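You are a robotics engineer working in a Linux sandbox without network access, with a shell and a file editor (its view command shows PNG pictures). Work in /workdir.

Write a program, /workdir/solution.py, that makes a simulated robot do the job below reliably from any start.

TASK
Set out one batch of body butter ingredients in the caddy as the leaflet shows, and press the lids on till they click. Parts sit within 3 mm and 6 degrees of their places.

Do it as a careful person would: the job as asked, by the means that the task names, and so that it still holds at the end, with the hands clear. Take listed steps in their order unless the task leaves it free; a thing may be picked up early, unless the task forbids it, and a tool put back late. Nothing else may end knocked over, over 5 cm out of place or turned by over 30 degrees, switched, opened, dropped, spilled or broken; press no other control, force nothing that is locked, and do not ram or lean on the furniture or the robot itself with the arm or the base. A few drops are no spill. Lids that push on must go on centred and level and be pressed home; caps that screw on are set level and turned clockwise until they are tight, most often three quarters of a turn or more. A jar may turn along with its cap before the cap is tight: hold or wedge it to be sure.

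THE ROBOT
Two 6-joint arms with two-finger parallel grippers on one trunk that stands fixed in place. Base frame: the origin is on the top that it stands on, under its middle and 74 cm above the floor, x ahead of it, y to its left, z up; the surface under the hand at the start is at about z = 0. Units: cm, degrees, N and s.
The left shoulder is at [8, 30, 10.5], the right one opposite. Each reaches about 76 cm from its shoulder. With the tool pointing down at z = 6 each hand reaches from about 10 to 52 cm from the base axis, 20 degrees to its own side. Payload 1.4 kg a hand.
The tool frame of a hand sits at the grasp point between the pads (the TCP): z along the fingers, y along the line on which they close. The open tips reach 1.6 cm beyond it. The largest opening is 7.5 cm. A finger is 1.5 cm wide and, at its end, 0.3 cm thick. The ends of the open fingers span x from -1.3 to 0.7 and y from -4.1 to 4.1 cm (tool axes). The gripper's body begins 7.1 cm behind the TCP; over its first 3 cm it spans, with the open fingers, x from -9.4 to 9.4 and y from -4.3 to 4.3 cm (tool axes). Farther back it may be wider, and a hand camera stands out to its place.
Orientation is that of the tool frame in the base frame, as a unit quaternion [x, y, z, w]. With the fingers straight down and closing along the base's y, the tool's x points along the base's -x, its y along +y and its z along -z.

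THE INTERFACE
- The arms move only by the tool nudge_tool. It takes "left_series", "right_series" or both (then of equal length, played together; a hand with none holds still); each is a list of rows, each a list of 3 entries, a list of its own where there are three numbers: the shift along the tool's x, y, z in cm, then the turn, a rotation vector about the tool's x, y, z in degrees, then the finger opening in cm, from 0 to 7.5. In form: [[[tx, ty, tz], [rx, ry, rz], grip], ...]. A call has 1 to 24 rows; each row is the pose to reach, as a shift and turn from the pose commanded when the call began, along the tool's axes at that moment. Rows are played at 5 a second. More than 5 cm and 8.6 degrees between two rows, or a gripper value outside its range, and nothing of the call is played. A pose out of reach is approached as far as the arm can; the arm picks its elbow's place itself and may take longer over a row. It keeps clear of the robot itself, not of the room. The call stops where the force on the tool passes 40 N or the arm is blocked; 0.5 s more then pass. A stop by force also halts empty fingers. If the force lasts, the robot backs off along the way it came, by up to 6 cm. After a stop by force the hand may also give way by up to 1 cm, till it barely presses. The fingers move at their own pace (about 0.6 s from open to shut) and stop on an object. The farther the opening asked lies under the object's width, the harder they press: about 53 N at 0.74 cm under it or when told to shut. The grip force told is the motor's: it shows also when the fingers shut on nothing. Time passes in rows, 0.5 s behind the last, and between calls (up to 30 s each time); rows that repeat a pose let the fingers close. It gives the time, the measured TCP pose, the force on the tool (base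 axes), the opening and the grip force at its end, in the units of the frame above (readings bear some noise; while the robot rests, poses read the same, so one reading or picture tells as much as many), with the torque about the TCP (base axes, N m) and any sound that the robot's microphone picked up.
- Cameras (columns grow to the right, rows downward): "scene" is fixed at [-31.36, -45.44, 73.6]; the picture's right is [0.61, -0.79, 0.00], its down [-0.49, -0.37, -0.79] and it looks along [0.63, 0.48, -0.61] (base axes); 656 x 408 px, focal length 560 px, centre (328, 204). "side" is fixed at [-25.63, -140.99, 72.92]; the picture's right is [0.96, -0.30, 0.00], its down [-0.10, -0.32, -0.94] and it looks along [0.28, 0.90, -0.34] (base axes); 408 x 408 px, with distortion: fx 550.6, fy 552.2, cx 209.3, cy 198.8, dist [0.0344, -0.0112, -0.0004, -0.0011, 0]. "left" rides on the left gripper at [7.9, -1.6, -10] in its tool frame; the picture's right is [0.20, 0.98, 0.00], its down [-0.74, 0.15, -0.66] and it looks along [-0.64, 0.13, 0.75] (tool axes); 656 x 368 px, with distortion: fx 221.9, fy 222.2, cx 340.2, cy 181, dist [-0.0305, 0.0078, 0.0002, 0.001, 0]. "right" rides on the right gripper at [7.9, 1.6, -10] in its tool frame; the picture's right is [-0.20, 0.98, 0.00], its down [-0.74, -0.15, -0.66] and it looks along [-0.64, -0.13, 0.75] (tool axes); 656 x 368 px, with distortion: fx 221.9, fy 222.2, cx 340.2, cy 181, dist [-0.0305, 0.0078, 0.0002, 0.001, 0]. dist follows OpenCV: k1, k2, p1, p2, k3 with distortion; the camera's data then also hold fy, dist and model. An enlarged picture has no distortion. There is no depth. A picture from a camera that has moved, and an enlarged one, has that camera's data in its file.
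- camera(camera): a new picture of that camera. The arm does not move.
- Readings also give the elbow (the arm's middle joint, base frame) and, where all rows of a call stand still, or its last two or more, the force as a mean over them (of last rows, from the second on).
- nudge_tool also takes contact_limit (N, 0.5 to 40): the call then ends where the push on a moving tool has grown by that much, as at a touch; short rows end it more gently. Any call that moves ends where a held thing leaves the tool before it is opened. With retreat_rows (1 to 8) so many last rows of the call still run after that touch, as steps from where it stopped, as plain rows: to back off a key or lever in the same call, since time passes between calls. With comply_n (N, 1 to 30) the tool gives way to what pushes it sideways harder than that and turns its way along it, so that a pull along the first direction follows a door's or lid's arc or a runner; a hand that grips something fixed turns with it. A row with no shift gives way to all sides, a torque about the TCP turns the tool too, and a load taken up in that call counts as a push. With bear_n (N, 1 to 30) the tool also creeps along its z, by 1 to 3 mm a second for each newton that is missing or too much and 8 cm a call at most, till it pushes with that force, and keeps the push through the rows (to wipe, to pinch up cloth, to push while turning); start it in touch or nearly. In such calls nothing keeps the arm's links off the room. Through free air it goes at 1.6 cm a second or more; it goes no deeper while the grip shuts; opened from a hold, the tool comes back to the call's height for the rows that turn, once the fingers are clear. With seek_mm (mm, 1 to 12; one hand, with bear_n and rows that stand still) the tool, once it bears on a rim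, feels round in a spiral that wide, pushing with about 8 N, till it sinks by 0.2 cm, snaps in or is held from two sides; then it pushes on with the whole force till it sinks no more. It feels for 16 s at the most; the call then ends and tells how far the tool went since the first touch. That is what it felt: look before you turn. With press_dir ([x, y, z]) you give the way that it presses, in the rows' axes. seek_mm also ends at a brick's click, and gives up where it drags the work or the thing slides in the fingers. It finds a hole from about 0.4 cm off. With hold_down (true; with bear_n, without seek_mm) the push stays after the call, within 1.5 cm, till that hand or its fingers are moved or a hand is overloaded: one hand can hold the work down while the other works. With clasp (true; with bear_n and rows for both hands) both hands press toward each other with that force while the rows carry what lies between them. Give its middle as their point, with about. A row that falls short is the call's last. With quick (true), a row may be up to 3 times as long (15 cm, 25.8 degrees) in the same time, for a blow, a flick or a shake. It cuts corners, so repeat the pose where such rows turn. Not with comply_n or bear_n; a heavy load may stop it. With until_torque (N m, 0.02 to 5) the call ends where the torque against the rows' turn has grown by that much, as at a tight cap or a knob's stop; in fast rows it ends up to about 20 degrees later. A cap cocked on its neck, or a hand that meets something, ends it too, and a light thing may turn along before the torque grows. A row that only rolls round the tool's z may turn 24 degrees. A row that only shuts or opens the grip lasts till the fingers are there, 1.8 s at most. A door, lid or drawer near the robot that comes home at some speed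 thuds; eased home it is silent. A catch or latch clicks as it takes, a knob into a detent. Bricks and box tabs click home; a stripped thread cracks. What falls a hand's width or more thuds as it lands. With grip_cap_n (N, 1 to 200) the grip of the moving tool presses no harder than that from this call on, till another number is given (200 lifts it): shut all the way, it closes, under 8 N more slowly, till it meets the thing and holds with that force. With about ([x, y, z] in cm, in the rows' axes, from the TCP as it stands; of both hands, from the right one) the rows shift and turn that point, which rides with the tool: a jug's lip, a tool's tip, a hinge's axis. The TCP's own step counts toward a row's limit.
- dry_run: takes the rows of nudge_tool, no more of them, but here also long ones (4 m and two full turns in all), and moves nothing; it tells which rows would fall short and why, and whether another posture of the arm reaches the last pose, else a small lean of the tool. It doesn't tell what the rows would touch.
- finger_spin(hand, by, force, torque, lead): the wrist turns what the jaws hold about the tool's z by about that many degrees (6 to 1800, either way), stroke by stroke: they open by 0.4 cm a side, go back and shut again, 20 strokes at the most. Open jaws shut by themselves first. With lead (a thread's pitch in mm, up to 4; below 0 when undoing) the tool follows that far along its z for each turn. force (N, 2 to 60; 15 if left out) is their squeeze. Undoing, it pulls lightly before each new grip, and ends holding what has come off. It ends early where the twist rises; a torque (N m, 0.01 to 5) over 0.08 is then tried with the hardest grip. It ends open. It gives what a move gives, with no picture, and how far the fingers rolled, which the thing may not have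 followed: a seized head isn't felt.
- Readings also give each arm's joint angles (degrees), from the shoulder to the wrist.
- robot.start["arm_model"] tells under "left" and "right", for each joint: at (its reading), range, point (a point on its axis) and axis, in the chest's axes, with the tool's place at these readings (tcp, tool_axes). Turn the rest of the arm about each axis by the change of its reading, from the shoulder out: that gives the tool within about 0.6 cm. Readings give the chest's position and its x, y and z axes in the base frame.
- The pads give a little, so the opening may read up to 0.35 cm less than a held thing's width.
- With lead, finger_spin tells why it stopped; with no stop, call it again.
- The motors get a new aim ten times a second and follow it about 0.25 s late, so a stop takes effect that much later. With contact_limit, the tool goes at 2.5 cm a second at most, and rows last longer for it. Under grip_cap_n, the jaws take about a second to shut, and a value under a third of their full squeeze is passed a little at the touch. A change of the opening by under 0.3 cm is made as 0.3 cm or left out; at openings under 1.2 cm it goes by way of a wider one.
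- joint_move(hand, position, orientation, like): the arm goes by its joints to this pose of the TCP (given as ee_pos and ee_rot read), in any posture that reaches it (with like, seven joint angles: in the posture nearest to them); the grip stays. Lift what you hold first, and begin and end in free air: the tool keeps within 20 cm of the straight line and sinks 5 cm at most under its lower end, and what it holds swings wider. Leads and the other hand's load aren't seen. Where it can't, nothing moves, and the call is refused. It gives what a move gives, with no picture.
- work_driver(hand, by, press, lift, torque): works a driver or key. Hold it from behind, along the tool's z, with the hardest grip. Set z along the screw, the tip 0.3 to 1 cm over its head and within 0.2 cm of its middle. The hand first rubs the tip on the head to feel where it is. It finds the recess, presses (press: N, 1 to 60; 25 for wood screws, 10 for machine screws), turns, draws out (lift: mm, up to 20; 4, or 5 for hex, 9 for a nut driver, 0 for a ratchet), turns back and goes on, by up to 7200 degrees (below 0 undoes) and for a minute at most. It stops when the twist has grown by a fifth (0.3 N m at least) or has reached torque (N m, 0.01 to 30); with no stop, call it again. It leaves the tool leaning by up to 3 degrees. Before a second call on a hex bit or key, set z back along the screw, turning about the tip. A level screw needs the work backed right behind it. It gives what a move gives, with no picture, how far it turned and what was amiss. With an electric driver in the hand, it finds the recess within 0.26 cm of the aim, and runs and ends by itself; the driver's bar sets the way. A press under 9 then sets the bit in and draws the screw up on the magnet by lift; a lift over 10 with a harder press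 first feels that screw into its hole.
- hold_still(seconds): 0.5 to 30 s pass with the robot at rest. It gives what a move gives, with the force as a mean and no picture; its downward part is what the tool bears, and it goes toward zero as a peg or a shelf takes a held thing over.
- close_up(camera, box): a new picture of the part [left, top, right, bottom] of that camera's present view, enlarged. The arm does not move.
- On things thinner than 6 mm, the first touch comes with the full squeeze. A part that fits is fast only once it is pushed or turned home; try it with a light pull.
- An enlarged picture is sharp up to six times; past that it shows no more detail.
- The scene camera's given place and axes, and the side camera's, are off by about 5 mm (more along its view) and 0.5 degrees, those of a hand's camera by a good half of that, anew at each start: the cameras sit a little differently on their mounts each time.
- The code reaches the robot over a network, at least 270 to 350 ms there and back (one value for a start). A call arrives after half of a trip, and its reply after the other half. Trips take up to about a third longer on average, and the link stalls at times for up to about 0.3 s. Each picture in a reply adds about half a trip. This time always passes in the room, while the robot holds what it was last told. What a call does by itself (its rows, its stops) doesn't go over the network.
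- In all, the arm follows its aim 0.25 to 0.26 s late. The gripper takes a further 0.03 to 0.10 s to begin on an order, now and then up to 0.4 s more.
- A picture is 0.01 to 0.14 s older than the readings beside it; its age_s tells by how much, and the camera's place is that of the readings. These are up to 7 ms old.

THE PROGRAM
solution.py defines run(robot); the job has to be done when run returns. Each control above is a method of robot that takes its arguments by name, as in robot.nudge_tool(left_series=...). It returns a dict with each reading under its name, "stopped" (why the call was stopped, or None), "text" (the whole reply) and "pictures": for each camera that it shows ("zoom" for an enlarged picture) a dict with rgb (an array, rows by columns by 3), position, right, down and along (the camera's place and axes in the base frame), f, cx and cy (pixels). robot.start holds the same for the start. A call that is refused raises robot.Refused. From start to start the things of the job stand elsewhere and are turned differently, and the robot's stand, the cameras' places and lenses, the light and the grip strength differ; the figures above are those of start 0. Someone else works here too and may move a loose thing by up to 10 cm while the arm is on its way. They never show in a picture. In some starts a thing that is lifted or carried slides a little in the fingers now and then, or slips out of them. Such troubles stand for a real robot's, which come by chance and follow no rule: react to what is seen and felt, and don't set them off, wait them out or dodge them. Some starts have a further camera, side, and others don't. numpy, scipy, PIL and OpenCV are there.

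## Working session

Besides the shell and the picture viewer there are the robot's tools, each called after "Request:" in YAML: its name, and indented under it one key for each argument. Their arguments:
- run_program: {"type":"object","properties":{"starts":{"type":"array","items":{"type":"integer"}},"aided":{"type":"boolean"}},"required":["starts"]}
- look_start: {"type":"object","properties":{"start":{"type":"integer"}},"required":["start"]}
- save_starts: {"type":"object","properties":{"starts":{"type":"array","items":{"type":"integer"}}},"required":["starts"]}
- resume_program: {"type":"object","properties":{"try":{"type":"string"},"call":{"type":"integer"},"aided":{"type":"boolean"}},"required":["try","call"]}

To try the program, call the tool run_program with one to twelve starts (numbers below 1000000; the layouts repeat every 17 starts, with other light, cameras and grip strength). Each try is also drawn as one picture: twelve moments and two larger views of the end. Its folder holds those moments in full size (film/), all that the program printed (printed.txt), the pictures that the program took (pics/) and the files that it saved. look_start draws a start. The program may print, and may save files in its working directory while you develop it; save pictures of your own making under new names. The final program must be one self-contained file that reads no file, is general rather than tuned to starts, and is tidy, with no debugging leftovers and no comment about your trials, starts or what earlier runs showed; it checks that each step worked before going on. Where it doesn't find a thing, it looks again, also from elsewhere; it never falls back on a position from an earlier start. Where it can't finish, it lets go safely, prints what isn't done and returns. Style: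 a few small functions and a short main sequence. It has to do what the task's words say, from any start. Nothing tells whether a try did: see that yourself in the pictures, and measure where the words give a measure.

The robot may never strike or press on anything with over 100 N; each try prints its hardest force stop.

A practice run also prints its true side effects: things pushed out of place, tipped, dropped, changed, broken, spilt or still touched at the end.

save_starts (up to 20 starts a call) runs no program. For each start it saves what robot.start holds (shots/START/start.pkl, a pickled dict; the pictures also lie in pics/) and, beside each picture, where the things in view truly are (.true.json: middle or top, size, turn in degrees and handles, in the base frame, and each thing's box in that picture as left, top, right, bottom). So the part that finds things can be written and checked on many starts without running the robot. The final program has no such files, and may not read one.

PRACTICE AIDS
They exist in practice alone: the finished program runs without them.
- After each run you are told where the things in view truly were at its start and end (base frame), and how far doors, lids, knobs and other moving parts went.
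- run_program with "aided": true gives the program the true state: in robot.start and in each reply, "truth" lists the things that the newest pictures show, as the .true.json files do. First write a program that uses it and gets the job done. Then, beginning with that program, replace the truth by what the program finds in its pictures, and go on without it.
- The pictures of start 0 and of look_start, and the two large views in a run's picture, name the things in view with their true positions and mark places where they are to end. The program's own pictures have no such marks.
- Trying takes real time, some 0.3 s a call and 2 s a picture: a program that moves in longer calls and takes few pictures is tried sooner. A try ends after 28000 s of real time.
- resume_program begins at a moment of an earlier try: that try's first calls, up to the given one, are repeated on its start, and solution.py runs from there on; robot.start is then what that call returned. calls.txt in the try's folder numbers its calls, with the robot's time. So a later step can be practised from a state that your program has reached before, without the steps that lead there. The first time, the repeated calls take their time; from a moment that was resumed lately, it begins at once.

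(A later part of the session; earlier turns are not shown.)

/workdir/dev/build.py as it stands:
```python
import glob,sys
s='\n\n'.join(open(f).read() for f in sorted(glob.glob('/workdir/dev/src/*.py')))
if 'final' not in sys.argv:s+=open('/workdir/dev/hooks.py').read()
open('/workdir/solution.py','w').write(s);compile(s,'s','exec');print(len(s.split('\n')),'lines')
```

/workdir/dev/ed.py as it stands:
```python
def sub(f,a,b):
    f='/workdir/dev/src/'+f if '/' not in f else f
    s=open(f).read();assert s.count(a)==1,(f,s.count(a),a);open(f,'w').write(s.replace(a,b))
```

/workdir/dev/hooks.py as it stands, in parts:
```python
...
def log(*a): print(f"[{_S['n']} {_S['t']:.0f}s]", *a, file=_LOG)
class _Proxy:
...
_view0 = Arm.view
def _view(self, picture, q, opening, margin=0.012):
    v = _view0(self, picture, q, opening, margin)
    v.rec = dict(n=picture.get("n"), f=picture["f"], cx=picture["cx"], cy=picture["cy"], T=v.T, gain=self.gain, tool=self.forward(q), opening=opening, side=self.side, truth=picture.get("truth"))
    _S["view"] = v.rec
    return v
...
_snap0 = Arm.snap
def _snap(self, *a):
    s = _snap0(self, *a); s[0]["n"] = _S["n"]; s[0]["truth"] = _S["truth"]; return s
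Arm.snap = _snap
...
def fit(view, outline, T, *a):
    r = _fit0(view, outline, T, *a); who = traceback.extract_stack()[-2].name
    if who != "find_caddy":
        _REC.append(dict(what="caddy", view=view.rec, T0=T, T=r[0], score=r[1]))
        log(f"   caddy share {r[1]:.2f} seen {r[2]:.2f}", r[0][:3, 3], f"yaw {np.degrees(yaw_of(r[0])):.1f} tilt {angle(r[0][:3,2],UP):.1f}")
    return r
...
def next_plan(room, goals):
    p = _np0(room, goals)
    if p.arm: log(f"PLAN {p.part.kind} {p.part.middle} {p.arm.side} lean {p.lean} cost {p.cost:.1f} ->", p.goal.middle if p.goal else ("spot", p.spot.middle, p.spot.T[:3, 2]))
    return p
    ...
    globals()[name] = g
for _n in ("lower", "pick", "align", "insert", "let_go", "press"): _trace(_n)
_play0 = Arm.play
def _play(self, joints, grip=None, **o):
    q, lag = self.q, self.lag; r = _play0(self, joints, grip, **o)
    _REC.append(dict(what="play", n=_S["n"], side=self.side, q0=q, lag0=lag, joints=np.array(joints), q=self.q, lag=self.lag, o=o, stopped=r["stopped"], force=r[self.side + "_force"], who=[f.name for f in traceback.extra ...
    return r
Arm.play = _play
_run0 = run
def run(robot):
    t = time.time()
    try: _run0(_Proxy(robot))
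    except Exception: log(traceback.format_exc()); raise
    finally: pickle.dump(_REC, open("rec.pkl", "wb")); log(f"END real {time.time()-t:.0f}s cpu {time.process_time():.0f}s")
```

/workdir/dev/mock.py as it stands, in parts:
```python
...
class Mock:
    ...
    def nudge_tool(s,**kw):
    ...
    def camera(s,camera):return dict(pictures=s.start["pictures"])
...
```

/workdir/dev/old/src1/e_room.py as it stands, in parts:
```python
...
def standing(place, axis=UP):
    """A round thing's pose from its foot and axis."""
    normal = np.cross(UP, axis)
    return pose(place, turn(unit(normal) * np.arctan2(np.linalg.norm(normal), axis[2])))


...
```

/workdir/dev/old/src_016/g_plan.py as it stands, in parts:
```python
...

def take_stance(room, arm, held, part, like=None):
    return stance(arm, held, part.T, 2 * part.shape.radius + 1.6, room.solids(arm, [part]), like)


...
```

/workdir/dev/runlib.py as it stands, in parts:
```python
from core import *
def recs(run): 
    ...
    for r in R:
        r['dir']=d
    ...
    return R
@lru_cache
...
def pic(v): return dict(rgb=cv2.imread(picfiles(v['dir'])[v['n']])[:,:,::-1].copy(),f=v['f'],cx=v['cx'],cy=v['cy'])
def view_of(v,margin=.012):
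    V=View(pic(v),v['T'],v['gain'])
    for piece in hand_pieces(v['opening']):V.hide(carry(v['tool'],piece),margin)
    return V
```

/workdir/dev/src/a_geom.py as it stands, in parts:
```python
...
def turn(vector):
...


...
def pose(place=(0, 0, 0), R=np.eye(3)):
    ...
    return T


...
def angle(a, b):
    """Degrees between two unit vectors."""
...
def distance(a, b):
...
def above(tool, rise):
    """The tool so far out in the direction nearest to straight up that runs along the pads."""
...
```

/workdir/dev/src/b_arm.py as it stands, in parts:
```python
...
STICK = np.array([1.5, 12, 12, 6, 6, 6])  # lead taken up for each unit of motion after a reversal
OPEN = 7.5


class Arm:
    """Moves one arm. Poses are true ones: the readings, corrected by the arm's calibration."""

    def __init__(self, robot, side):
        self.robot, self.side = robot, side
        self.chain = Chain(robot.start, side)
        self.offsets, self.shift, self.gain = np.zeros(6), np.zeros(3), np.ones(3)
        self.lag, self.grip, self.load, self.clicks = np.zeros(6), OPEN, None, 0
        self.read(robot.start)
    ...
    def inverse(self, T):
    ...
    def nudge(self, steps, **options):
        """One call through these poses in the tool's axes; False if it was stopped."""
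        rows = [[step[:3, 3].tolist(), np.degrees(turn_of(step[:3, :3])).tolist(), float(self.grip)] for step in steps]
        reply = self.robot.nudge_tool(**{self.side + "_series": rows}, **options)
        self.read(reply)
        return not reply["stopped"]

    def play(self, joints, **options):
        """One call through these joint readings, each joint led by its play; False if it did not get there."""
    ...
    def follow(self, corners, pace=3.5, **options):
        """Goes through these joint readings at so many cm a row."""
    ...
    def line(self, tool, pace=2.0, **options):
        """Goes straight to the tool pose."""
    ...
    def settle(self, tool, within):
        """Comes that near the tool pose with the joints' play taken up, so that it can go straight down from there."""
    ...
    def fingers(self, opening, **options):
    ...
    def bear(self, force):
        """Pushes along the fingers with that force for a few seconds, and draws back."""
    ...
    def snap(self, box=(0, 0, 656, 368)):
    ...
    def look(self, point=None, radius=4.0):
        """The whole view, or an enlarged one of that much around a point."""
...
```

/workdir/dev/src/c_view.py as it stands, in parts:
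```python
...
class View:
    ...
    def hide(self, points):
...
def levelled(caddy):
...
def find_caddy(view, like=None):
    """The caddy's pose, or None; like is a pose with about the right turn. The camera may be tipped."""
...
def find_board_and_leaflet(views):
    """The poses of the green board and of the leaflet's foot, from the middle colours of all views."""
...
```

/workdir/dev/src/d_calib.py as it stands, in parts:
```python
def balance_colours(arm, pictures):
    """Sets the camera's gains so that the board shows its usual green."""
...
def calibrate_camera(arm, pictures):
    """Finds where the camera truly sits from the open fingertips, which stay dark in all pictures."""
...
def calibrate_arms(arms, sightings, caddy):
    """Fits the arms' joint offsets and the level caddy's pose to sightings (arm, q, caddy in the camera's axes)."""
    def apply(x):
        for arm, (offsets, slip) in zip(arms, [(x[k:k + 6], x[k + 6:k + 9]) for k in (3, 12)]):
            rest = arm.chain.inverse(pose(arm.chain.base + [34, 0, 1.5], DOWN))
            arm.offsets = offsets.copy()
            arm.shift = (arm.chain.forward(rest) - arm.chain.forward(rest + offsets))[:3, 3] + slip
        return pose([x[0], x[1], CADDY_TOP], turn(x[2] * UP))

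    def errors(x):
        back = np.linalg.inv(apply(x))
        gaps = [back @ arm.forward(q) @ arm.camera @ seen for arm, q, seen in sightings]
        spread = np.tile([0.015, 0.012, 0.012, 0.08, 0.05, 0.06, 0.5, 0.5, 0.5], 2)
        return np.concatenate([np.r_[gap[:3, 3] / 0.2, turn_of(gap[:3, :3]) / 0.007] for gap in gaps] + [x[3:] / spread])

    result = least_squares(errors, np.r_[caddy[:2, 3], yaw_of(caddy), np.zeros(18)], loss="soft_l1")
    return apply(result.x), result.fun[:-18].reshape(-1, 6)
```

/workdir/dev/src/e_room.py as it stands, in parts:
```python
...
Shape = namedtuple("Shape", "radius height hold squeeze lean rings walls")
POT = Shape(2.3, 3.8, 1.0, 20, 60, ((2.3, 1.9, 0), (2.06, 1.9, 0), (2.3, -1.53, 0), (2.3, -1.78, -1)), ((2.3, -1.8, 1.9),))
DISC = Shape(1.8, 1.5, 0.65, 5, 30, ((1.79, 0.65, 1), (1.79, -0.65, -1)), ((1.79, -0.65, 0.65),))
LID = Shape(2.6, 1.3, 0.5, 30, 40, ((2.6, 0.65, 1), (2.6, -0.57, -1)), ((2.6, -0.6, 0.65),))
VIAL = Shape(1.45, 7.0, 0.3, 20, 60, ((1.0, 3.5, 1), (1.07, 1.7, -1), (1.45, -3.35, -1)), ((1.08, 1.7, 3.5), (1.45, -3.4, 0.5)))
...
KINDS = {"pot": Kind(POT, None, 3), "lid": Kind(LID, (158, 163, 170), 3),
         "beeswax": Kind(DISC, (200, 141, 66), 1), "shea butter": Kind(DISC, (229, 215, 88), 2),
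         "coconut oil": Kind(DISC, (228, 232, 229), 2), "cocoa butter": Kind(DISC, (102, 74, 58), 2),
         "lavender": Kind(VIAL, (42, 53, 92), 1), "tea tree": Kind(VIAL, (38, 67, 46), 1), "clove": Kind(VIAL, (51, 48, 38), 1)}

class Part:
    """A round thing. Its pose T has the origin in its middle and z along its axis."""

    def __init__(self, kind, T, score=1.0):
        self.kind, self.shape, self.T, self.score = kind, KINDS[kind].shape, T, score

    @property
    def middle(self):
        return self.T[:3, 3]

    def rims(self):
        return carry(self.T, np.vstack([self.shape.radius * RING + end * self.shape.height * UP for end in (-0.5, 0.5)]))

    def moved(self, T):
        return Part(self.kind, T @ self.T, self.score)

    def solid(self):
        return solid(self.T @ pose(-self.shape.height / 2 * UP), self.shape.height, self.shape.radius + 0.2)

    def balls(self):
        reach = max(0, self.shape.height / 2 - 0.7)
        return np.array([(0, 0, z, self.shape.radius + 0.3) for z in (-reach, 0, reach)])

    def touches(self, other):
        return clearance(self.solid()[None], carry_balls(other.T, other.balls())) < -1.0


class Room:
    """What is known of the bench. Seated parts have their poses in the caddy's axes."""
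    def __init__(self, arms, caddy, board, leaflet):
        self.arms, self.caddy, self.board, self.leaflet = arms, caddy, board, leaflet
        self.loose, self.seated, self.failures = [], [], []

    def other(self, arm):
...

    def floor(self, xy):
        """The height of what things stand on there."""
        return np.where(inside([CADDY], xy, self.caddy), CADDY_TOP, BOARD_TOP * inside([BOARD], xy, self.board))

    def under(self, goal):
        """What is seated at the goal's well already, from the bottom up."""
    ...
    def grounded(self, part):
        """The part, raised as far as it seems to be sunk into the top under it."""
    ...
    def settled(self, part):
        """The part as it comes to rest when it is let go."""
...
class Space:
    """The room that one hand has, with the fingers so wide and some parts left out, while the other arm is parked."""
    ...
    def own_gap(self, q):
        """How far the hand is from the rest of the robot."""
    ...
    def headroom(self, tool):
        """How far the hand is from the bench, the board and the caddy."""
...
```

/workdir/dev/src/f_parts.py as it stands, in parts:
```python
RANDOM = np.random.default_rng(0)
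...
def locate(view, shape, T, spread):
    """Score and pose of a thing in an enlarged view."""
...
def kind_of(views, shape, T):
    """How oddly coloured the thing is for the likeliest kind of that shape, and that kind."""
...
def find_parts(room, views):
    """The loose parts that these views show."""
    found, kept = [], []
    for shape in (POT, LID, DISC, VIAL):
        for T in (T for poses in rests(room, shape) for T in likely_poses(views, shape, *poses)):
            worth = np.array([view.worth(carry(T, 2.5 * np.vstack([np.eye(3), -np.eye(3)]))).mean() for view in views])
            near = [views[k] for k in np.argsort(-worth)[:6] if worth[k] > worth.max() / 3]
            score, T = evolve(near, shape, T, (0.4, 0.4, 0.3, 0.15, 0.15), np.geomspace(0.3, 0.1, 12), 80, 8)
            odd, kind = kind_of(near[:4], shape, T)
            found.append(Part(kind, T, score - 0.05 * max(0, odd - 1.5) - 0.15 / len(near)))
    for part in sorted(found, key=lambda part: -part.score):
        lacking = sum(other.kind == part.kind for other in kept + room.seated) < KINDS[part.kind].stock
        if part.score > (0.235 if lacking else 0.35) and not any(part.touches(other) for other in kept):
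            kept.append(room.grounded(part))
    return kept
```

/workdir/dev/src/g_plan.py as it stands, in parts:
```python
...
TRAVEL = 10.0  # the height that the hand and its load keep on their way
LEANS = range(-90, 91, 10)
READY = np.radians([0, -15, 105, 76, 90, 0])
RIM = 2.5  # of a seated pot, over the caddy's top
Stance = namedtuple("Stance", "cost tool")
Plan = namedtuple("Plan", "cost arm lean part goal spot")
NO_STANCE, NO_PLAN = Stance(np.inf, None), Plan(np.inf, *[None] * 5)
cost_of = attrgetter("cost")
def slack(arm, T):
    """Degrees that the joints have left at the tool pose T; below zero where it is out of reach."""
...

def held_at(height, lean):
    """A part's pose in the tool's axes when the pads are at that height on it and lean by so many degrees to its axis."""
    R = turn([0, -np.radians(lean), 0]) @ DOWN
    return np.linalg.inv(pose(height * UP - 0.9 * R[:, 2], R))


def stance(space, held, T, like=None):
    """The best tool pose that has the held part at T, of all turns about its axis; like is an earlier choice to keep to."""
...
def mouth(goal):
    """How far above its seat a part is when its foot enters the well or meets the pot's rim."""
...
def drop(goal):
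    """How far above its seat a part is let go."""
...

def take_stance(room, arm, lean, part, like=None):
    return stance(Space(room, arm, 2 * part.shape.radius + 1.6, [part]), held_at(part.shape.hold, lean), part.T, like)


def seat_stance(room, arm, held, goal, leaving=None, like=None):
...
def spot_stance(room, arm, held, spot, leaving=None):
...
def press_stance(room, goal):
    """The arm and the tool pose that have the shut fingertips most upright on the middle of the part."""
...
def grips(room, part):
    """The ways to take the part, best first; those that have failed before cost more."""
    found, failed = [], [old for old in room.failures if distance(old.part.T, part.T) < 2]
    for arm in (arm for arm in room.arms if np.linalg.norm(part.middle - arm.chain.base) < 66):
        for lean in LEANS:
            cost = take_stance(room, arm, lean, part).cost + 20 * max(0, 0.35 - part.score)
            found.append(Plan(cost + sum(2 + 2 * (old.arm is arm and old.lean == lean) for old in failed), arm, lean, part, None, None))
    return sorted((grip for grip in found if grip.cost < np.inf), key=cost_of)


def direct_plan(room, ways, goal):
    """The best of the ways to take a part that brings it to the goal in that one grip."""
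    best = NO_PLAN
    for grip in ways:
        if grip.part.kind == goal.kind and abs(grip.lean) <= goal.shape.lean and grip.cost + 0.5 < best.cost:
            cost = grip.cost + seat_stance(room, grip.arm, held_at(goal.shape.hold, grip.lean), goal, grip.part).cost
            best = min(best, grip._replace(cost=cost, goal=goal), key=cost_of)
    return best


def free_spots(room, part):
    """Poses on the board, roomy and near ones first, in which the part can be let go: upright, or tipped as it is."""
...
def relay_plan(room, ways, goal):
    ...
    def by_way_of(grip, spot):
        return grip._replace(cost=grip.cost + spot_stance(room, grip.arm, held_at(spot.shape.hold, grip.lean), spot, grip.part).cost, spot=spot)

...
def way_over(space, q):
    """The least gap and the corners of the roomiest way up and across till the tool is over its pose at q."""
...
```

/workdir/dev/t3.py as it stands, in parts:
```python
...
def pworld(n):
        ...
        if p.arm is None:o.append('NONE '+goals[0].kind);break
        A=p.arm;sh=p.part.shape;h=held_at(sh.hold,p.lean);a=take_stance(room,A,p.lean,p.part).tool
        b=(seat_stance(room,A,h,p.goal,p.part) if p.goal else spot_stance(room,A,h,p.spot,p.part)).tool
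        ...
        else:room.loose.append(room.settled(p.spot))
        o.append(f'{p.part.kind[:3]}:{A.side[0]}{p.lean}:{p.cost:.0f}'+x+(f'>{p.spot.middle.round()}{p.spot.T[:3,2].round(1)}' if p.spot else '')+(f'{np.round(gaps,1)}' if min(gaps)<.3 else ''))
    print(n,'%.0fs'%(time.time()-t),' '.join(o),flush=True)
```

```bash
cd /workdir/dev; cat > src/i_skills.py <<'E'
def travel(room, arm, q):
    """Goes up and across till the hand is high over its pose at q."""
    space = Space(room, arm, max(arm.grip, arm.opening), load=arm.load)
    check(arm.follow(way_over(space, q)[1]), "the arm was stopped on its way")


def park(room, arm):
    if np.abs(arm.q - mirrored(arm, PARKED)).max() > 0.05:
        travel(room, arm, mirrored(arm, PARKED))


def go_to_look(room, arm, tool):
    """Goes to where the hand points at the tool pose from a safe height."""
    check(tool is not None, "there is no room for the hand")
    park(room, room.other(arm))
    travel(room, arm, arm.inverse(tool @ pose([0, 0, -8])))


def approach(room, arm, tool, height):
    """Comes down from above till the hand is so high over the tool pose."""
    check(tool is not None, "there is no room for the hand")
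    travel(room, arm, arm.inverse(above(tool, height)))
    check(lower(arm, above(tool, height), 2) < 1, "something is in the way")


def lower(arm, tool, pace=0.5, force=10):
    """Goes gently to the tool pose, once more if friction feels like a touch; gives by how much it fell short."""
    if not arm.line(tool, pace, contact_limit=force) and distance(arm.tool, tool) > 0.4:
        arm.line(tool, pace, contact_limit=force)
    return distance(arm.tool, tool)


def rise(arm):
    return arm.line(above(arm.tool, RISE))


def let_go(arm, shape):
    arm.fingers(2 * shape.radius + 1.0)
    arm.load = None
    check(rise(arm), "the hand was stopped as it rose")


def sight(arm, part, spread):
    """The part as an enlarged view shows it near where it is expected."""
    view = arm.look(part.middle, np.hypot(part.shape.radius, part.shape.height / 2) + 0.5 + 1.5 * spread[0])
    score, T = locate(view, part.shape, part.T, spread)
    return Part(kind_of([view], part.shape, T)[1], T, score)


def holds(arm):
    return abs(arm.opening + 0.1 - 2 * arm.load.shape.radius) < 0.4


def see_load(arm):
    """Measures how the load sits between the pads, where it can only slide and swing."""
    check(holds(arm), f"the {arm.load.kind} is not in the hand")
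    axis = arm.load.T[:3, 2]
    between = pose(arm.load.middle * [1, 0, 1], turn([0, np.arctan2(axis[0], axis[2]), 0]))
    seen = sight(arm, Part(arm.load.kind, arm.tool @ between), (0.4, 0.06, 0.4, 0.15, 0.02))
    check(seen.score > 0.25, f"the {arm.load.kind} sits oddly in the hand")
    arm.load.T = np.linalg.inv(arm.tool) @ seen.T


def see_caddy(room, arm):
    """The caddy's pose as the hand's camera shows it now."""
    view = arm.look()
    for part in [part.moved(room.caddy) for part in room.seated] + ([arm.load.moved(arm.tool)] if arm.load else []):
        view.hide(part.rims())
    caddy, share, seen = fit(view, caddy_outline, room.caddy, (0.5, 0.015), (0.8, 0.5, 0.3, 0.15, 0.1))
    if share < 0.65:
        caddy = find_caddy(view, room.caddy)
    check(caddy is not None and seen > 0.08, "the caddy is not where it was")
    room.caddy = levelled(caddy)
    return caddy


def see_seated(room, arm, part, spread):
    """The part as it is seen in the caddy, in the caddy's axes."""
    caddy = see_caddy(room, arm)
    seen = sight(arm, part.moved(caddy), spread)
    check(seen.score > 0.25, f"the {part.kind} is not in its place")
    return Part(part.kind, np.linalg.inv(caddy) @ seen.T, seen.score)


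def pick(room, arm, part, lean):
    tool = take_stance(room, arm, lean, part).tool
    arm.grip = 2 * part.shape.radius + 1.6
    go_to_look(room, arm, tool)
    seen = sight(arm, part, (0.6, 0.6, 0.4, 0.2, 0.2))
    check(seen.score > 0.35 and seen.kind == part.kind, f"the {part.kind} is not where it was")
    part.T = room.grounded(seen).T
    tool, height = take_stance(room, arm, lean, part, tool).tool, 2.5 + 2 * (part.shape is VIAL) * part.T[2, 2]
    approach(room, arm, tool, height)
    seen = sight(arm, part, (0.4, 0.4, 0.4, 0.1, 0.1))
    check(seen.score > 0.35, f"the {part.kind} is not where it was")
    tool = pose(seen.middle - part.middle) @ tool
    arm.settle(above(tool, height), 0.15)
    check(lower(arm, tool) < 0.6, f"the fingers do not get round the {part.kind}")
    arm.fingers(0, grip_cap_n=part.shape.squeeze)
    arm.load = Part(part.kind, np.linalg.inv(arm.tool) @ seen.T)
    room.loose.remove(part)
    check(holds(arm) and rise(arm), f"the {part.kind} did not come along")
    see_load(arm)


def set_aside(room, arm, spots):
    """Puts the load down on the first of the spots that the hand can get at."""
    stances = ((spot, spot_stance(room, arm, arm.load.T, spot).tool) for spot in spots)
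    spot, tool = next(((spot, tool) for spot, tool in stances if tool is not None), (None, None))
    approach(room, arm, tool, 1.5)
    lower(arm, above(tool, -0.6), force=6)
    let_go(arm, spot.shape)
    room.loose.append(room.settled(spot))


def align(room, arm, goal):
    """Brings the load level and just over its way in, by sight; gives the tool pose that has it seated."""
    for _ in range(4):
        seat = see_caddy(room, arm) @ goal.T
        see_load(arm)
        load = np.linalg.inv(seat) @ arm.tool @ arm.load.T
        tool = seat @ np.linalg.inv(standing(load[:3, 3], load[:3, 2])) @ np.linalg.inv(seat) @ arm.tool
        arm.settle(pose((mouth(goal) + 0.5) * seat[:3, 2]) @ tool, 0.06)
        if np.hypot(*load[:2, 3]) < 0.25 and angle(load[:3, 2], UP) < 4:
            return tool
    raise Trouble(f"the {goal.kind} does not come over its place")


def insert(room, arm, goal):
    """Lowers the load into its place; False where it catches on the rim."""
    tool = align(room, arm, goal)
    arm.line(pose((drop(goal) or -0.2) * UP) @ tool, 0.3, contact_limit=10)
    return arm.tool[2, 3] - tool[2, 3] < drop(goal) + 0.35


def seat(room, arm, goal):
    """Carries the load to the goal and leaves it there."""
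    tool, room.unsure = None, goal
    for _ in range(5):
        tool = seat_stance(room, arm, arm.load.T, goal, like=tool).tool
        go_to_look(room, arm, tool)
        if goal.shape in (DISC, LID):
            pot = room.under(goal)[0]
            goal.middle[:2] = pot.middle[:2] = see_seated(room, arm, pot, (0.15, 0.15, 0.08, 0.01, 0.01)).middle[:2]
        else:
            see_caddy(room, arm)
        see_load(arm)
        approach(room, arm, seat_stance(room, arm, arm.load.T, goal, like=tool).tool, mouth(goal) - drop(goal) + 1.0)
        if insert(room, arm, goal):
            return let_go(arm, goal.shape)
        check(rise(arm), "the hand was stopped as it rose")
    raise Trouble(f"the {goal.kind} does not go in")


def press(room, goal):
    """Pushes on the part's middle with the shut fingers: hard on a lid, on a disc only till it lies flat. Gives the arm."""
    arm, tool = press_stance(room, goal)
    arm.grip, planned = 0, room.caddy
    park(room, room.other(arm))
    approach(room, arm, tool, 3)
    tool = see_caddy(room, arm) @ np.linalg.inv(planned) @ tool
    arm.settle(above(tool, 3), 0.15)
    lower(arm, above(tool, 0.4), force=6)
    if goal.shape is LID:
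        arm.bear(30)
    else:
        rise(arm)
    let_go(arm, goal.shape)
    return arm


def finish(room, arm, goal):
    """Makes sure that the part sits right and a lid has clicked. One that pressing does not help is loose again."""
    for presses in range(4):
        room.unsure = None
        seen = see_seated(room, arm, goal, (0.3, 0.3, 0.3, 0.12, 0.12))
        room.unsure = goal
        right = seen.score > 0.35 and distance(seen.T, goal.T) < 0.6 and angle(seen.T[:3, 2], UP) < 7
        if any(arm.clicks for arm in room.arms) if goal.shape is LID else right:
            return room.add_seated(goal)
        if presses == 3 or not (goal.shape is DISC or right):
            break
        arm = press(room, goal)
    check(goal.shape is not DISC, f"the {goal.kind} does not lie flat")
    room.loose.append(seen.moved(room.caddy))
E
cat > src/j_main.py <<'E'
def leaflet_steps():
    """The leaflet's steps in their order, each with the parts that it seats, in the caddy's axes."""
    def at(kind, u, v, z):
        return Part(kind, pose([u, v, z]))

    wells = (-8.2, 0, 8.2)
    discs = [("beeswax", -8.2, 0), ("shea butter", 0, 0), ("shea butter", 0, 1), ("coconut oil", 8.2, 0), ("coconut oil", 8.2, 1)]
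    return [[at("pot", u, 3.6, 0.6) for u in wells], *([at(kind, u, 3.6, layer * DISC.height - 0.1)] for kind, u, layer in discs),
            [at("lid", u, 3.6, 2.3) for u in wells], [at("lavender", -9.5, -4.2, 2.2), at("tea tree", 9.5, -4.2, 2.2)]]


def move_one(room, goals):
    """Brings a part to one of the goals, or to a spot from which it can get there."""
    plan = next_plan(room, goals)
    check(plan.arm, f"no {goals[0].kind} is in reach")
    room.failures.append(plan)
    pick(room, plan.arm, plan.part, plan.lean)
    if plan.goal:
        seat(room, plan.arm, plan.goal)
        finish(room, plan.arm, plan.goal)
    else:
        set_aside(room, plan.arm, chain([plan.spot], free_spots(room, plan.spot)))
    room.failures.pop()


def look_for_lost(room):
    """Looks whether a part that went missing on its way lies in its place."""
    if room.unsure and lacks(room.unsure.kind, room.loose + room.seated):
        arm, tool = press_stance(room, room.unsure)
        arm.grip = OPEN
        go_to_look(room, arm, tool)
        finish(room, arm, room.unsure)


def clear_hands(room):
    """Puts down what the hands still hold and parks them."""
    for arm in sorted(room.arms, key=lambda arm: -np.abs(arm.q - mirrored(arm, PARKED)).max()):
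        with suppress(Trouble):
            if arm.load and holds(arm):
                set_aside(room, arm, free_spots(room, arm.load.moved(arm.tool)))
        with suppress(Trouble):
            if arm.load:
                let_go(arm, arm.load.shape)
        with suppress(Trouble):
            park(room, arm)


def set_out(room, steps):
    """Works through the steps in their order, and looks anew after each mishap."""
    for _ in range(MOVES):
        goals = next(filter(None, ([goal for goal in step if goal not in room.seated] for step in steps)), None)
        if not goals:
            return
        try:
            move_one(room, goals)
        except Trouble as trouble:
            print(f"Looking again, as {trouble}.")
            clear_hands(room)
            survey_again(room)
            with suppress(Trouble):
                look_for_lost(room)


def run(robot):
    steps, room = leaflet_steps(), first_survey([Arm(robot, "left"), Arm(robot, "right")])
    if room is None:
        return print("Nothing is done: the caddy was not found.")
    set_out(room, steps)
    clear_hands(room)
    left = [goal.kind for step in steps for goal in step if goal not in room.seated]
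    print("Not in the caddy: " + ", ".join(left) if left else "The batch is set out and the lids have clicked.")
E
cat > src/h_survey.py <<'E'
# Joint angles of the left arm from which it sees the bench; the right arm's are mirrored.
LOOKOUTS = np.radians([(10, 15, 78, 82, 90, 0), (40, -20, 113, 78, 90, 0), (0, -20, 113, 78, 90, 0), (-35, 18, 74, 82, 90, 0),
                       (-50, -20, 113, 78, 90, 0), (-55, -15, 108, 82, 95, 80), (-60, -20, 113, 80, 85, -90), (15, -15, 108, 82, 85, -80)])
PARKED = np.radians([45, -30, 120, 78, 90, 0])


def mirrored(arm, q):
    return q if arm.side == "left" else q * [-1, 1, 1, 1, -1, -1] + [0, 0, 0, 0, np.pi, 0]


def pictures_all_round(arm, scatter):
    shots, arm.grip = [], OPEN
    for q in LOOKOUTS:
        arm.follow([mirrored(arm, q) + scatter * RANDOM.uniform(-1, 1, 6) * [1, 0, 0, 0, 1, 3]])
        shots.append(arm.snap())
    arm.follow([mirrored(arm, PARKED)])
    return shots


def first_survey(arms):
    """Calibrates both arms against the caddy; gives the room as they see it, or None if the caddy does not show."""
    sightings, caddy = [], None
    for scatter in (0, 0.06, 0.12):
        shots = {arm: pictures_all_round(arm, scatter) for arm in arms}
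        for arm in arms:
            balance_colours(arm, [shot[0] for shot in shots[arm]])
            calibrate_camera(arm, [shot[0] for shot in shots[arm]])
            for shot in shots[arm][3:] + shots[arm][:3]:
                view = arm.view(*shot)
                if (found := find_caddy(view, caddy)) is not None:
                    caddy = found
                    sightings.append((arm, shot[1], np.linalg.inv(view.T) @ found))
        if all(any(sighting[0] is arm for sighting in sightings) for arm in arms):
            break
    if caddy is None:
        return None
    caddy = calibrate_arms(arms, sightings, caddy)
    views = [arm.view(*shot) for arm in arms for shot in shots[arm]]
    room = Room(arms, caddy, *find_board_and_leaflet(views))
    room.loose = find_parts(room, views)
    return room


def survey_again(room):
    """Looks for the caddy and the loose parts anew, from somewhat different places."""
    views = [arm.view(*shot) for arm in room.arms for shot in pictures_all_round(arm, 0.06)]
    caddies = [caddy for view in views for caddy in [find_caddy(view, room.caddy)] if caddy is not None]
    if caddies:
        room.caddy = levelled(np.median(caddies, 0))
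    room.loose = find_parts(room, views)
E
python - <<'E'
from ed import sub
sub('d_calib.py','return apply(result.x), result.fun[:-18].reshape(-1, 6)','return apply(result.x)')
sub('b_arm.py','''OPEN = 7.5
''','''OPEN = 7.5


class Trouble(Exception):
    """A step has not worked."""


def check(condition, complaint):
    if not condition:
        raise Trouble(complaint)
''')
sub('b_arm.py','''        reply = self.robot.nudge_tool(**{self.side + "_series": rows}, **options)
''','''        try:
            reply = self.robot.nudge_tool(**{self.side + "_series": rows}, **options)
        except self.robot.Refused:
            return False
''')
sub('e_room.py','self.loose, self.seated, self.failures = [], [], []\n','self.loose, self.seated, self.failures, self.unsure = [], [], [], None\n')
sub('e_room.py','''    def floor(self, xy):''','''    def add_seated(self, part):
        self.seated.append(part)
        self.unsure = None
        for arm in self.arms:
            arm.clicks = 0

    def floor(self, xy):''')
sub('e_room.py','''class Part:''','''def lacks(kind, parts):
    return sum(part.kind == kind for part in parts) < KINDS[kind].stock


class Part:''')
sub('e_room.py','Shape(1.8, 1.5, 0.65,','Shape(1.8, 1.5, 0.75,')
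sub('f_parts.py','''        lacking = sum(other.kind == part.kind for other in kept + room.seated) < KINDS[part.kind].stock
        if part.score > (0.235 if lacking else 0.35) and''','''        if part.score > (0.235 if lacks(part.kind, kept + room.seated) else 0.35) and''')
sub('j_main.py','def leaflet_steps():','MOVES = 24  # the most that are tried\n\n\ndef leaflet_steps():')
H='/workdir/dev/hooks.py'
sub(H,'def _view(self, picture, q, opening, margin=0.012):\n    v = _view0(self, picture, q, opening, margin)','def _view(self, picture, q, opening):\n    v = _view0(self, picture, q, opening)')
sub(H,'"lower", "pick", "align", "insert", "let_go", "press"','"lower", "pick", "align", "insert", "let_go"')
sub(H,'def _play(self, joints, grip=None, **o):\n    q, lag = self.q, self.lag; r = _play0(self, joints, grip, **o)','def _play(self, joints, **o):\n    q, lag = self.q, self.lag; ok = _play0(self, joints, **o); r = _S["reply"]')
sub(H,'[-6:-1]))\n    return r','[-6:-1]))\n    return ok')
sub(H,'''_run0 = run''','''_settle0 = Arm.settle
def _settle(self, tool, within):
    n = _S["n"]; _settle0(self, tool, within); log(f"   settle {_S['n'] - n} calls", self.tool[:3, 3] - tool[:3, 3])
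Arm.settle = _settle
_press0 = press
def press(room, goal):
    a = _press0(room, goal); log("  press done", a.side, f"lean {angle(-a.tool[:3,2],UP):.0f}", a.clicks); return a
_run0 = run''')
sub(H,'''    try: _run0(_Proxy(robot))
''','''    try:
        P = _Proxy(robot); _run0(P)
        if robot.start.get("truth") is not None:
            for cam in ("scene", "side"):
                with suppress(Exception): _REC.append(dict(what="end", truth=robot.camera(camera=cam)["truth"], first=robot.start["truth"]))
''')
sub(H,'''    s = _snap0(self, *a); s[0]["n"]''','''    s = _snap0(self, *a); _S["n"] < 3 and log("close_up keys", list(_S["reply"])); s[0]["n"]''')
sub('/workdir/dev/runlib.py','def view_of(v,margin=.012):','def view_of(v):')
sub('/workdir/dev/runlib.py','piece),margin)','piece))')
E
(timeout 560 python t3.py 0 2 4 6 8 10 12 14 16 > /tmp/p0 2>&1 &) ; timeout 560 python t3.py 1 3 5 7 9 11 13 15 > /tmp/p1 2>&1; sleep 20; cat /tmp/p0 /tmp/p1 | cut -c1-420
```

```text
0 10s pot:l10:1 pot:l10:2 pot:r30:3 bee:l20:1 she:l20:1 she:l20:1 coc:l20:1 coc:l-20:2 lid:l10:1/l5 lid:l20:1/l5 lid:r30:2/l10 lav:l10:1 tea:l10:1
2 10s pot:r10:1 pot:r20:1 pot:l30:2 bee:l20:1 she:l20:1 she:l20:1 coc:r20:1 coc:l30:1 lid:r20:1/r15 lid:r10:1/r10 lid:r30:1/l10 tea:r10:1 lav:l20:1
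4 11s pot:l10:1 pot:l20:1 pot:l10:2 bee:l30:3 she:l10:1 she:l20:1 coc:l10:1 coc:l20:1 lid:l10:1/l5 lid:l20:1/l5 lid:l40:2/l5 tea:r-90:7>[22.  8.  2.][-0.7 -0.7  0. ] tea:l50:3 lav:l-50:9
6 10s pot:r10:1 pot:r20:1 pot:r20:2 bee:l20:1 she:l20:1 she:l20:1 coc:r20:1 coc:l30:1 lid:r20:1/r10 lid:r30:1/l10 lid:r-10:3/r5 tea:r10:1 lav:l60:5
8 10s pot:r10:1 pot:r30:1 pot:r20:2 bee:l20:1 she:l20:1 she:l20:1 coc:r30:1 coc:l30:1 lid:r20:1/r15 lid:r30:1/l10 lid:r-10:3/r10 tea:r20:1 lav:l20:1
10 10s pot:r10:1 pot:l30:1 pot:r20:1 bee:l10:1 she:l20:1 she:l20:1 coc:l20:1 coc:l-20:3 lid:r20:1/l10 lid:r30:2/l5 lid:r-30:5/r10[2.8 1.6 1.6 0.1 0.1 2.4 4.  0.9] tea:r10:1 lav:l10:1
12 9s pot:r20:1 pot:l20:1 pot:r20:1 bee:l10:1 she:l10:1 she:l10:1 coc:l10:1 coc:l10:1 lid:r10:1/r5 lid:r20:1/l0 lid:r30:1/l0 tea:l20:1 lav:r20:1
14 10s pot:l20:1 pot:r20:1 pot:l40:2 bee:l20:1 she:l20:1 she:l20:1 coc:l30:1 coc:l-30:3 lid:l20:1/l5 lid:r20:1/r15 lid:r30:2/l10 lav:l10:1 tea:l20:1
16 10s pot:l10:1 pot:l20:1 pot:l10:1 bee:l10:1 she:l10:1 she:l20:1 coc:l10:1 coc:l30:1 lid:l10:1/l0 lid:l20:1/l0 lid:l40:2/l0 lav:l10:1 tea:l0:2
1 10s pot:r20:1 pot:r20:1 pot:r-20:2 bee:l20:1 she:l20:1 she:l20:1 coc:l30:1 coc:r30:2 lid:r20:1/r15 lid:r10:1/r5 lid:r40:2/l10 lav:l20:1 tea:r20:1
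3 10s pot:r10:1 pot:r20:1 pot:r20:1 bee:l20:2 she:l10:1 she:l20:1 coc:l10:1 coc:l10:2 lid:r20:1/l5 lid:r20:1/l0 lid:r10:1/r0 tea:l20:1 lav:r10:1
5 10s pot:r20:1 pot:r20:1 pot:r-10:2 bee:l20:1 she:l10:1 she:l20:1 coc:l10:1 coc:l20:1 lid:r10:1/r0 lid:r20:1/l5 lid:r30:1/l0 tea:l20:1 lav:r10:1
7 10s pot:l20:1 pot:r30:2 pot:r-20:3 bee:l10:1 she:l10:1 she:l20:1 coc:l20:1 coc:l10:2 lid:l10:1/l0 lid:r20:1/l15 lid:r30:1/l5 tea:r20:1 lav:l10:1
9 10s pot:r20:1 pot:r20:1 pot:l30:2 bee:l20:1 she:l20:1 she:l20:1 coc:r20:1 coc:l30:1 lid:r20:1/l15 lid:r20:1/r10 lid:r30:2/l10 tea:r20:1 lav:r20:1
11 10s pot:r10:1 pot:r20:1 pot:r20:1 bee:l20:1 she:l20:1 she:l20:1 coc:r20:1 coc:l30:2 lid:r20:1/r10 lid:r10:1/r5 lid:r30:2/l10 tea:r10:1 lav:l20:1
13 9s pot:r20:1 pot:r30:1 pot:r20:2 bee:l20:1 she:l20:1 she:l20:1 coc:r20:1 coc:l30:1 lid:r20:1/l10 lid:r30:1/l5 lid:r-20:2/r5 tea:r10:1 lav:l20:1
15 9s pot:l10:1 pot:l20:1 pot:r20:1 bee:l10:1 she:l10:1 she:l20:1 coc:l20:1 NONE coconut oil lid:r20:1/l10 lid:r30:1/l5 lid:l30:2/l0 lav:l10:1 tea:l20:1
```

```bash
cd /workdir/dev; cat > t6.py <<'E'
from t3 import *
room=pworld(int(sys.argv[1]));at=np.array(eval(sys.argv[2]))
part=min(room.loose,key=lambda p:np.linalg.norm(p.middle[:2]-at));print(part.kind,part.middle,part.T[:3,2],[ (p.kind,p.middle[:2].round()) for p in room.loose if distance(p.T,part.T)<14])
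room.loose=[p for p in room.loose if p is part or p.kind in('lid','clove','cocoa butter','lavender','tea tree')]
for arm in room.arms:
  S=Space(room,arm,2*part.shape.radius+1.6,[part]);out=[]
  for lean in LEANS:
    for yaw in range(0,360,10):
        tool=part.T@pose(R=turn(np.radians(yaw)*UP))@np.linalg.inv(held_at(part.shape.hold,lean))
        sp=min(slack(arm,tool),slack(arm,above(tool,RISE)))
        if sp<0 or tool[2,2]>-.3:continue
        Q=[arm.inverse(above(tool,r)) for r in (0,2,4)]
        o=[S.own_gap(q) for q in Q];g=min(S.gap(q) for q in Q);h=S.headroom(tool)
        out.append((min(g,h+.5),lean,yaw,sp,*o,g,h,tool[2,2],tool[2,1],*np.degrees(Q[0])))
  print(arm.side);print(np.array(sorted(out,reverse=True)[:10]))
E
python t6.py 15 "(16,30)"
```

```text
coconut oil [15.97 29.82  1.56] [-0.5  -0.02  0.86] [('beeswax', array([29., 29.])), ('coconut oil', array([16., 30.])), ('clove', array([22., 17.]))]
left
[[  0.04 -70.     0.     4.95   0.22   0.22   0.35   0.22  -0.46  -0.77   0.02  -0.    14.66 132.11  68.72  90.2    2.05]
 [  0.   -70.   350.     4.83   0.3    0.33   0.49   0.3   -0.5   -0.76   0.1   -8.02  15.22 132.1   68.84  94.43   4.8 ]
 [  0.   -70.   340.     4.7    0.34   0.38   0.57   0.34  -0.5   -0.74   0.19 -15.97  16.45 132.23  69.01  98.56   7.51]
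 [  0.   -70.    10.     5.03   0.08   0.05   0.16   0.05  -0.5   -0.76  -0.07   8.04  14.79 132.28  68.68  85.95  -0.73]
 [ -0.16 -70.    20.     5.08  -0.09  -0.16  -0.07  -0.16  -0.5   -0.75  -0.16  16.06  15.62 132.59  68.7   81.77  -3.5 ]
 [ -0.4  -70.    30.     5.12  -0.3   -0.4   -0.35  -0.4   -0.82  -0.71  -0.24  24.01  17.13 133.03  68.78  77.75  -6.25]
 [ -0.57 -70.   330.     4.57   0.33   0.37   0.58   0.33  -1.07  -0.7    0.27 -23.81  18.34 132.51  69.23 102.52  10.17]
 [ -0.77 -60.   350.     8.28  -0.77  -0.48  -0.08  -0.77  -0.08  -0.86   0.1   -8.72   4.17 136.36  65.66  94.68   4.57]
 [ -0.78 -60.   340.     8.08  -0.78  -0.47  -0.03  -0.78  -0.26  -0.84   0.19 -17.17   5.45 136.5   65.83  98.93   6.95]
 [ -0.83 -60.     0.     8.41  -0.83  -0.57  -0.21  -0.83   0.2   -0.87   0.02  -0.17   3.58 136.37  65.55  90.3    2.14]]
right
[[  -1.35  -70.    320.     11.97    0.43    0.38   -1.2    -1.22   -1.85   -0.65    0.34   66.88   59.9    59.56   30.34  129.33 -105.05]
 [  -1.4   -80.    320.     11.02    1.66    1.44   -0.23   -1.09   -1.9    -0.52    0.34   65.29   63.62   59.11   24.42  139.77 -106.04]
 [  -1.53  -50.    310.      0.28   -0.51   -1.12   -1.21   -1.53   -0.5    -0.79    0.4    72.68   48.5    73.27   24.42  104.44 -116.27]
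 [  -1.8    90.    130.     30.29   -0.97   -0.64   -0.57   -1.3    -2.3    -0.31   -0.4    69.65   48.39   85.81  -13.01  140.65   50.66]
 [  -1.8    80.    110.     38.31   -0.9    -0.54   -0.68   -1.77   -2.3    -0.31   -0.48   76.17   42.31  101.83  -34.01  113.46   39.64]
 [  -1.8    70.    110.     35.45   -1.01   -1.04   -0.79   -1.45   -2.3    -0.44   -0.48   78.77   40.72   96.13  -18.9   104.66   41.44]
 [  -1.89  -60.    320.     11.63   -0.55   -0.57   -1.89   -1.89   -0.5    -0.76    0.34   68.99   57.45   58.24   36.17  118.67 -105.34]
 [  -2.12   80.    130.     28.32   -2.12   -1.75   -1.37   -2.12   -2.3    -0.46   -0.4    72.19   46.33   81.86    0.48  130.64   55.21]
 [  -2.24   70.    100.     38.13   -1.63   -1.81   -2.24   -2.24   -2.3    -0.36   -0.5    81.27   40.85  101.48  -30.48   94.96   35.77]
 [  -2.3    80.    120.     34.29   -0.84   -0.5    -0.7    -2.3    -2.3    -0.39   -0.44   73.9    43.13   93.8   -18.64  122.85   46.25]]
```

```bash
cd /workdir/dev; python - <<'E'
from ed import sub
sub('g_plan.py','LEANS = range(-90, 91, 10)\n','')
sub('g_plan.py','"cost arm lean part goal spot")','"cost arm lean held part goal spot", defaults=[None] * 6)')
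sub('g_plan.py','Plan(np.inf, *[None] * 5)','Plan(np.inf)')
sub('g_plan.py','''def held_at(height, lean):
    """A part's pose in the tool's axes when the pads are at that height on it and lean by so many degrees to its axis."""
    R = turn([0, -np.radians(lean), 0]) @ DOWN
    return np.linalg.inv(pose(height * UP - 0.9 * R[:, 2], R))''','''def held_at(height, lean, short=0.0):
    """A part's pose in the tool's axes: the pads at that height, so far short of its axis, and leaning to it by so many degrees."""
    R = turn([0, -np.radians(lean), 0]) @ DOWN
    return np.linalg.inv(pose([-short * np.sign(lean), 0, height] - 0.9 * R[:, 2], R))''')
sub('g_plan.py','''def take_stance(room, arm, lean, part, like=None):
    return stance(Space(room, arm, 2 * part.shape.radius + 1.6, [part]), held_at(part.shape.hold, lean), part.T, like)''','''def take_stance(room, arm, held, part, like=None):
    return stance(Space(room, arm, 2 * part.shape.radius + 1.6, [part]), held, part.T, like)''')
sub('g_plan.py','''    """The ways to take the part, best first; those that have failed before cost more."""
    found, failed = [], [old for old in room.failures if distance(old.part.T, part.T) < 2]
    for arm in (arm for arm in room.arms if np.linalg.norm(part.middle - arm.chain.base) < 66):
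        for lean in LEANS:
            cost = take_stance(room, arm, lean, part).cost + 20 * max(0, 0.35 - part.score)
            found.append(Plan(cost + sum(2 + 2 * (old.arm is arm and old.lean == lean) for old in failed), arm, lean, part, None, None))
    return sorted((grip for grip in found if grip.cost < np.inf), key=cost_of)
''','''    """The ways to take the part, best first. Shallow grips come in where room is tight; what has failed before costs more."""
    found, failed = [], [old for old in room.failures if distance(old.part.T, part.T) < 2]
    arms = [arm for arm in room.arms if np.linalg.norm(part.middle - arm.chain.base) < 66]
    for short, step in ((0, 10), (0.5, 5), (0.9, 5)):
        for arm, lean in product(arms, range(-90, 91, step)):
            held, doubt = held_at(part.shape.hold, lean, short), 2 * short + 20 * max(0, 0.35 - part.score)
            doubt += sum(1 + 3 * (old.arm is arm and old.lean == lean) for old in failed)
            found.append(Plan(take_stance(room, arm, held, part).cost + doubt, arm, lean, held, part))
        if any(grip.cost < 4 for grip in found):
            break
    return sorted((grip for grip in found if grip.cost < np.inf), key=cost_of)
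''')
sub('g_plan.py','held_at(goal.shape.hold, grip.lean), goal','grip.held, goal')
sub('g_plan.py','held_at(spot.shape.hold, grip.lean), spot','grip.held, spot')
sub('i_skills.py','def pick(room, arm, part, lean):\n    tool = take_stance(room, arm, lean, part).tool','def pick(room, arm, part, held):\n    tool = take_stance(room, arm, held, part).tool')
sub('i_skills.py','take_stance(room, arm, lean, part, tool)','take_stance(room, arm, held, part, tool)')
sub('j_main.py','plan.part, plan.lean)','plan.part, plan.held)')
sub('/workdir/dev/t3.py','h=held_at(sh.hold,p.lean);a=take_stance(room,A,p.lean,p.part).tool','h=p.held;a=take_stance(room,A,h,p.part).tool')
sub('/workdir/dev/t3.py',"{p.lean}:{p.cost:.0f}'","{p.lean}:{p.cost:.0f}'+('s%.1f'%abs(np.linalg.inv(h)[0,3]+.9*np.linalg.inv(h)[0,2])).replace('s0.0','')")
E
(timeout 560 python t3.py 4 6 > /tmp/p0 2>&1 &) ; timeout 560 python t3.py 15 10 > /tmp/p1 2>&1; sleep 5; cat /tmp/p0 /tmp/p1 | cut -c1-420; python build.py
```

```text
4 10s pot:l10:1 pot:l20:1 pot:l10:2 bee:l30:3 she:l10:1 she:l20:1 coc:l10:1 coc:l20:1 lid:l10:1/l5 lid:l20:1/l5 lid:l40:2/l5 tea:r-90:7>[22.  8.  2.][-0.7 -0.7  0. ] tea:l50:3 lav:l-50:9
6 9s pot:r10:1 pot:r20:1 pot:r20:2 bee:l20:1 she:l20:1 she:l20:1 coc:r20:1 coc:l30:1 lid:r20:1/r10 lid:r30:1/l10 lid:r-10:3/r5 tea:r10:1 lav:l60:5
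15 14s pot:l10:1 pot:l20:1 pot:r20:1 bee:l10:1 she:l10:1 she:l20:1 coc:l20:1 coc:l-65:7s0.5>[22. 30.  3.][-0.  -0.5  0.9] coc:l20:1 lid:r20:1/l10 lid:r30:1/l5 lid:l30:2/l0 lav:l10:1 tea:l20:1
10 9s pot:r10:1 pot:l30:1 pot:r20:1 bee:l10:1 she:l20:1 she:l20:1 coc:l20:1 coc:l-20:3 lid:r20:1/l10 lid:r30:2/l5 lid:r-30:5/r10[2.8 1.6 1.6 0.1 0.1 2.4 4.  0.9] tea:r10:1 lav:l10:1
1336 lines
```

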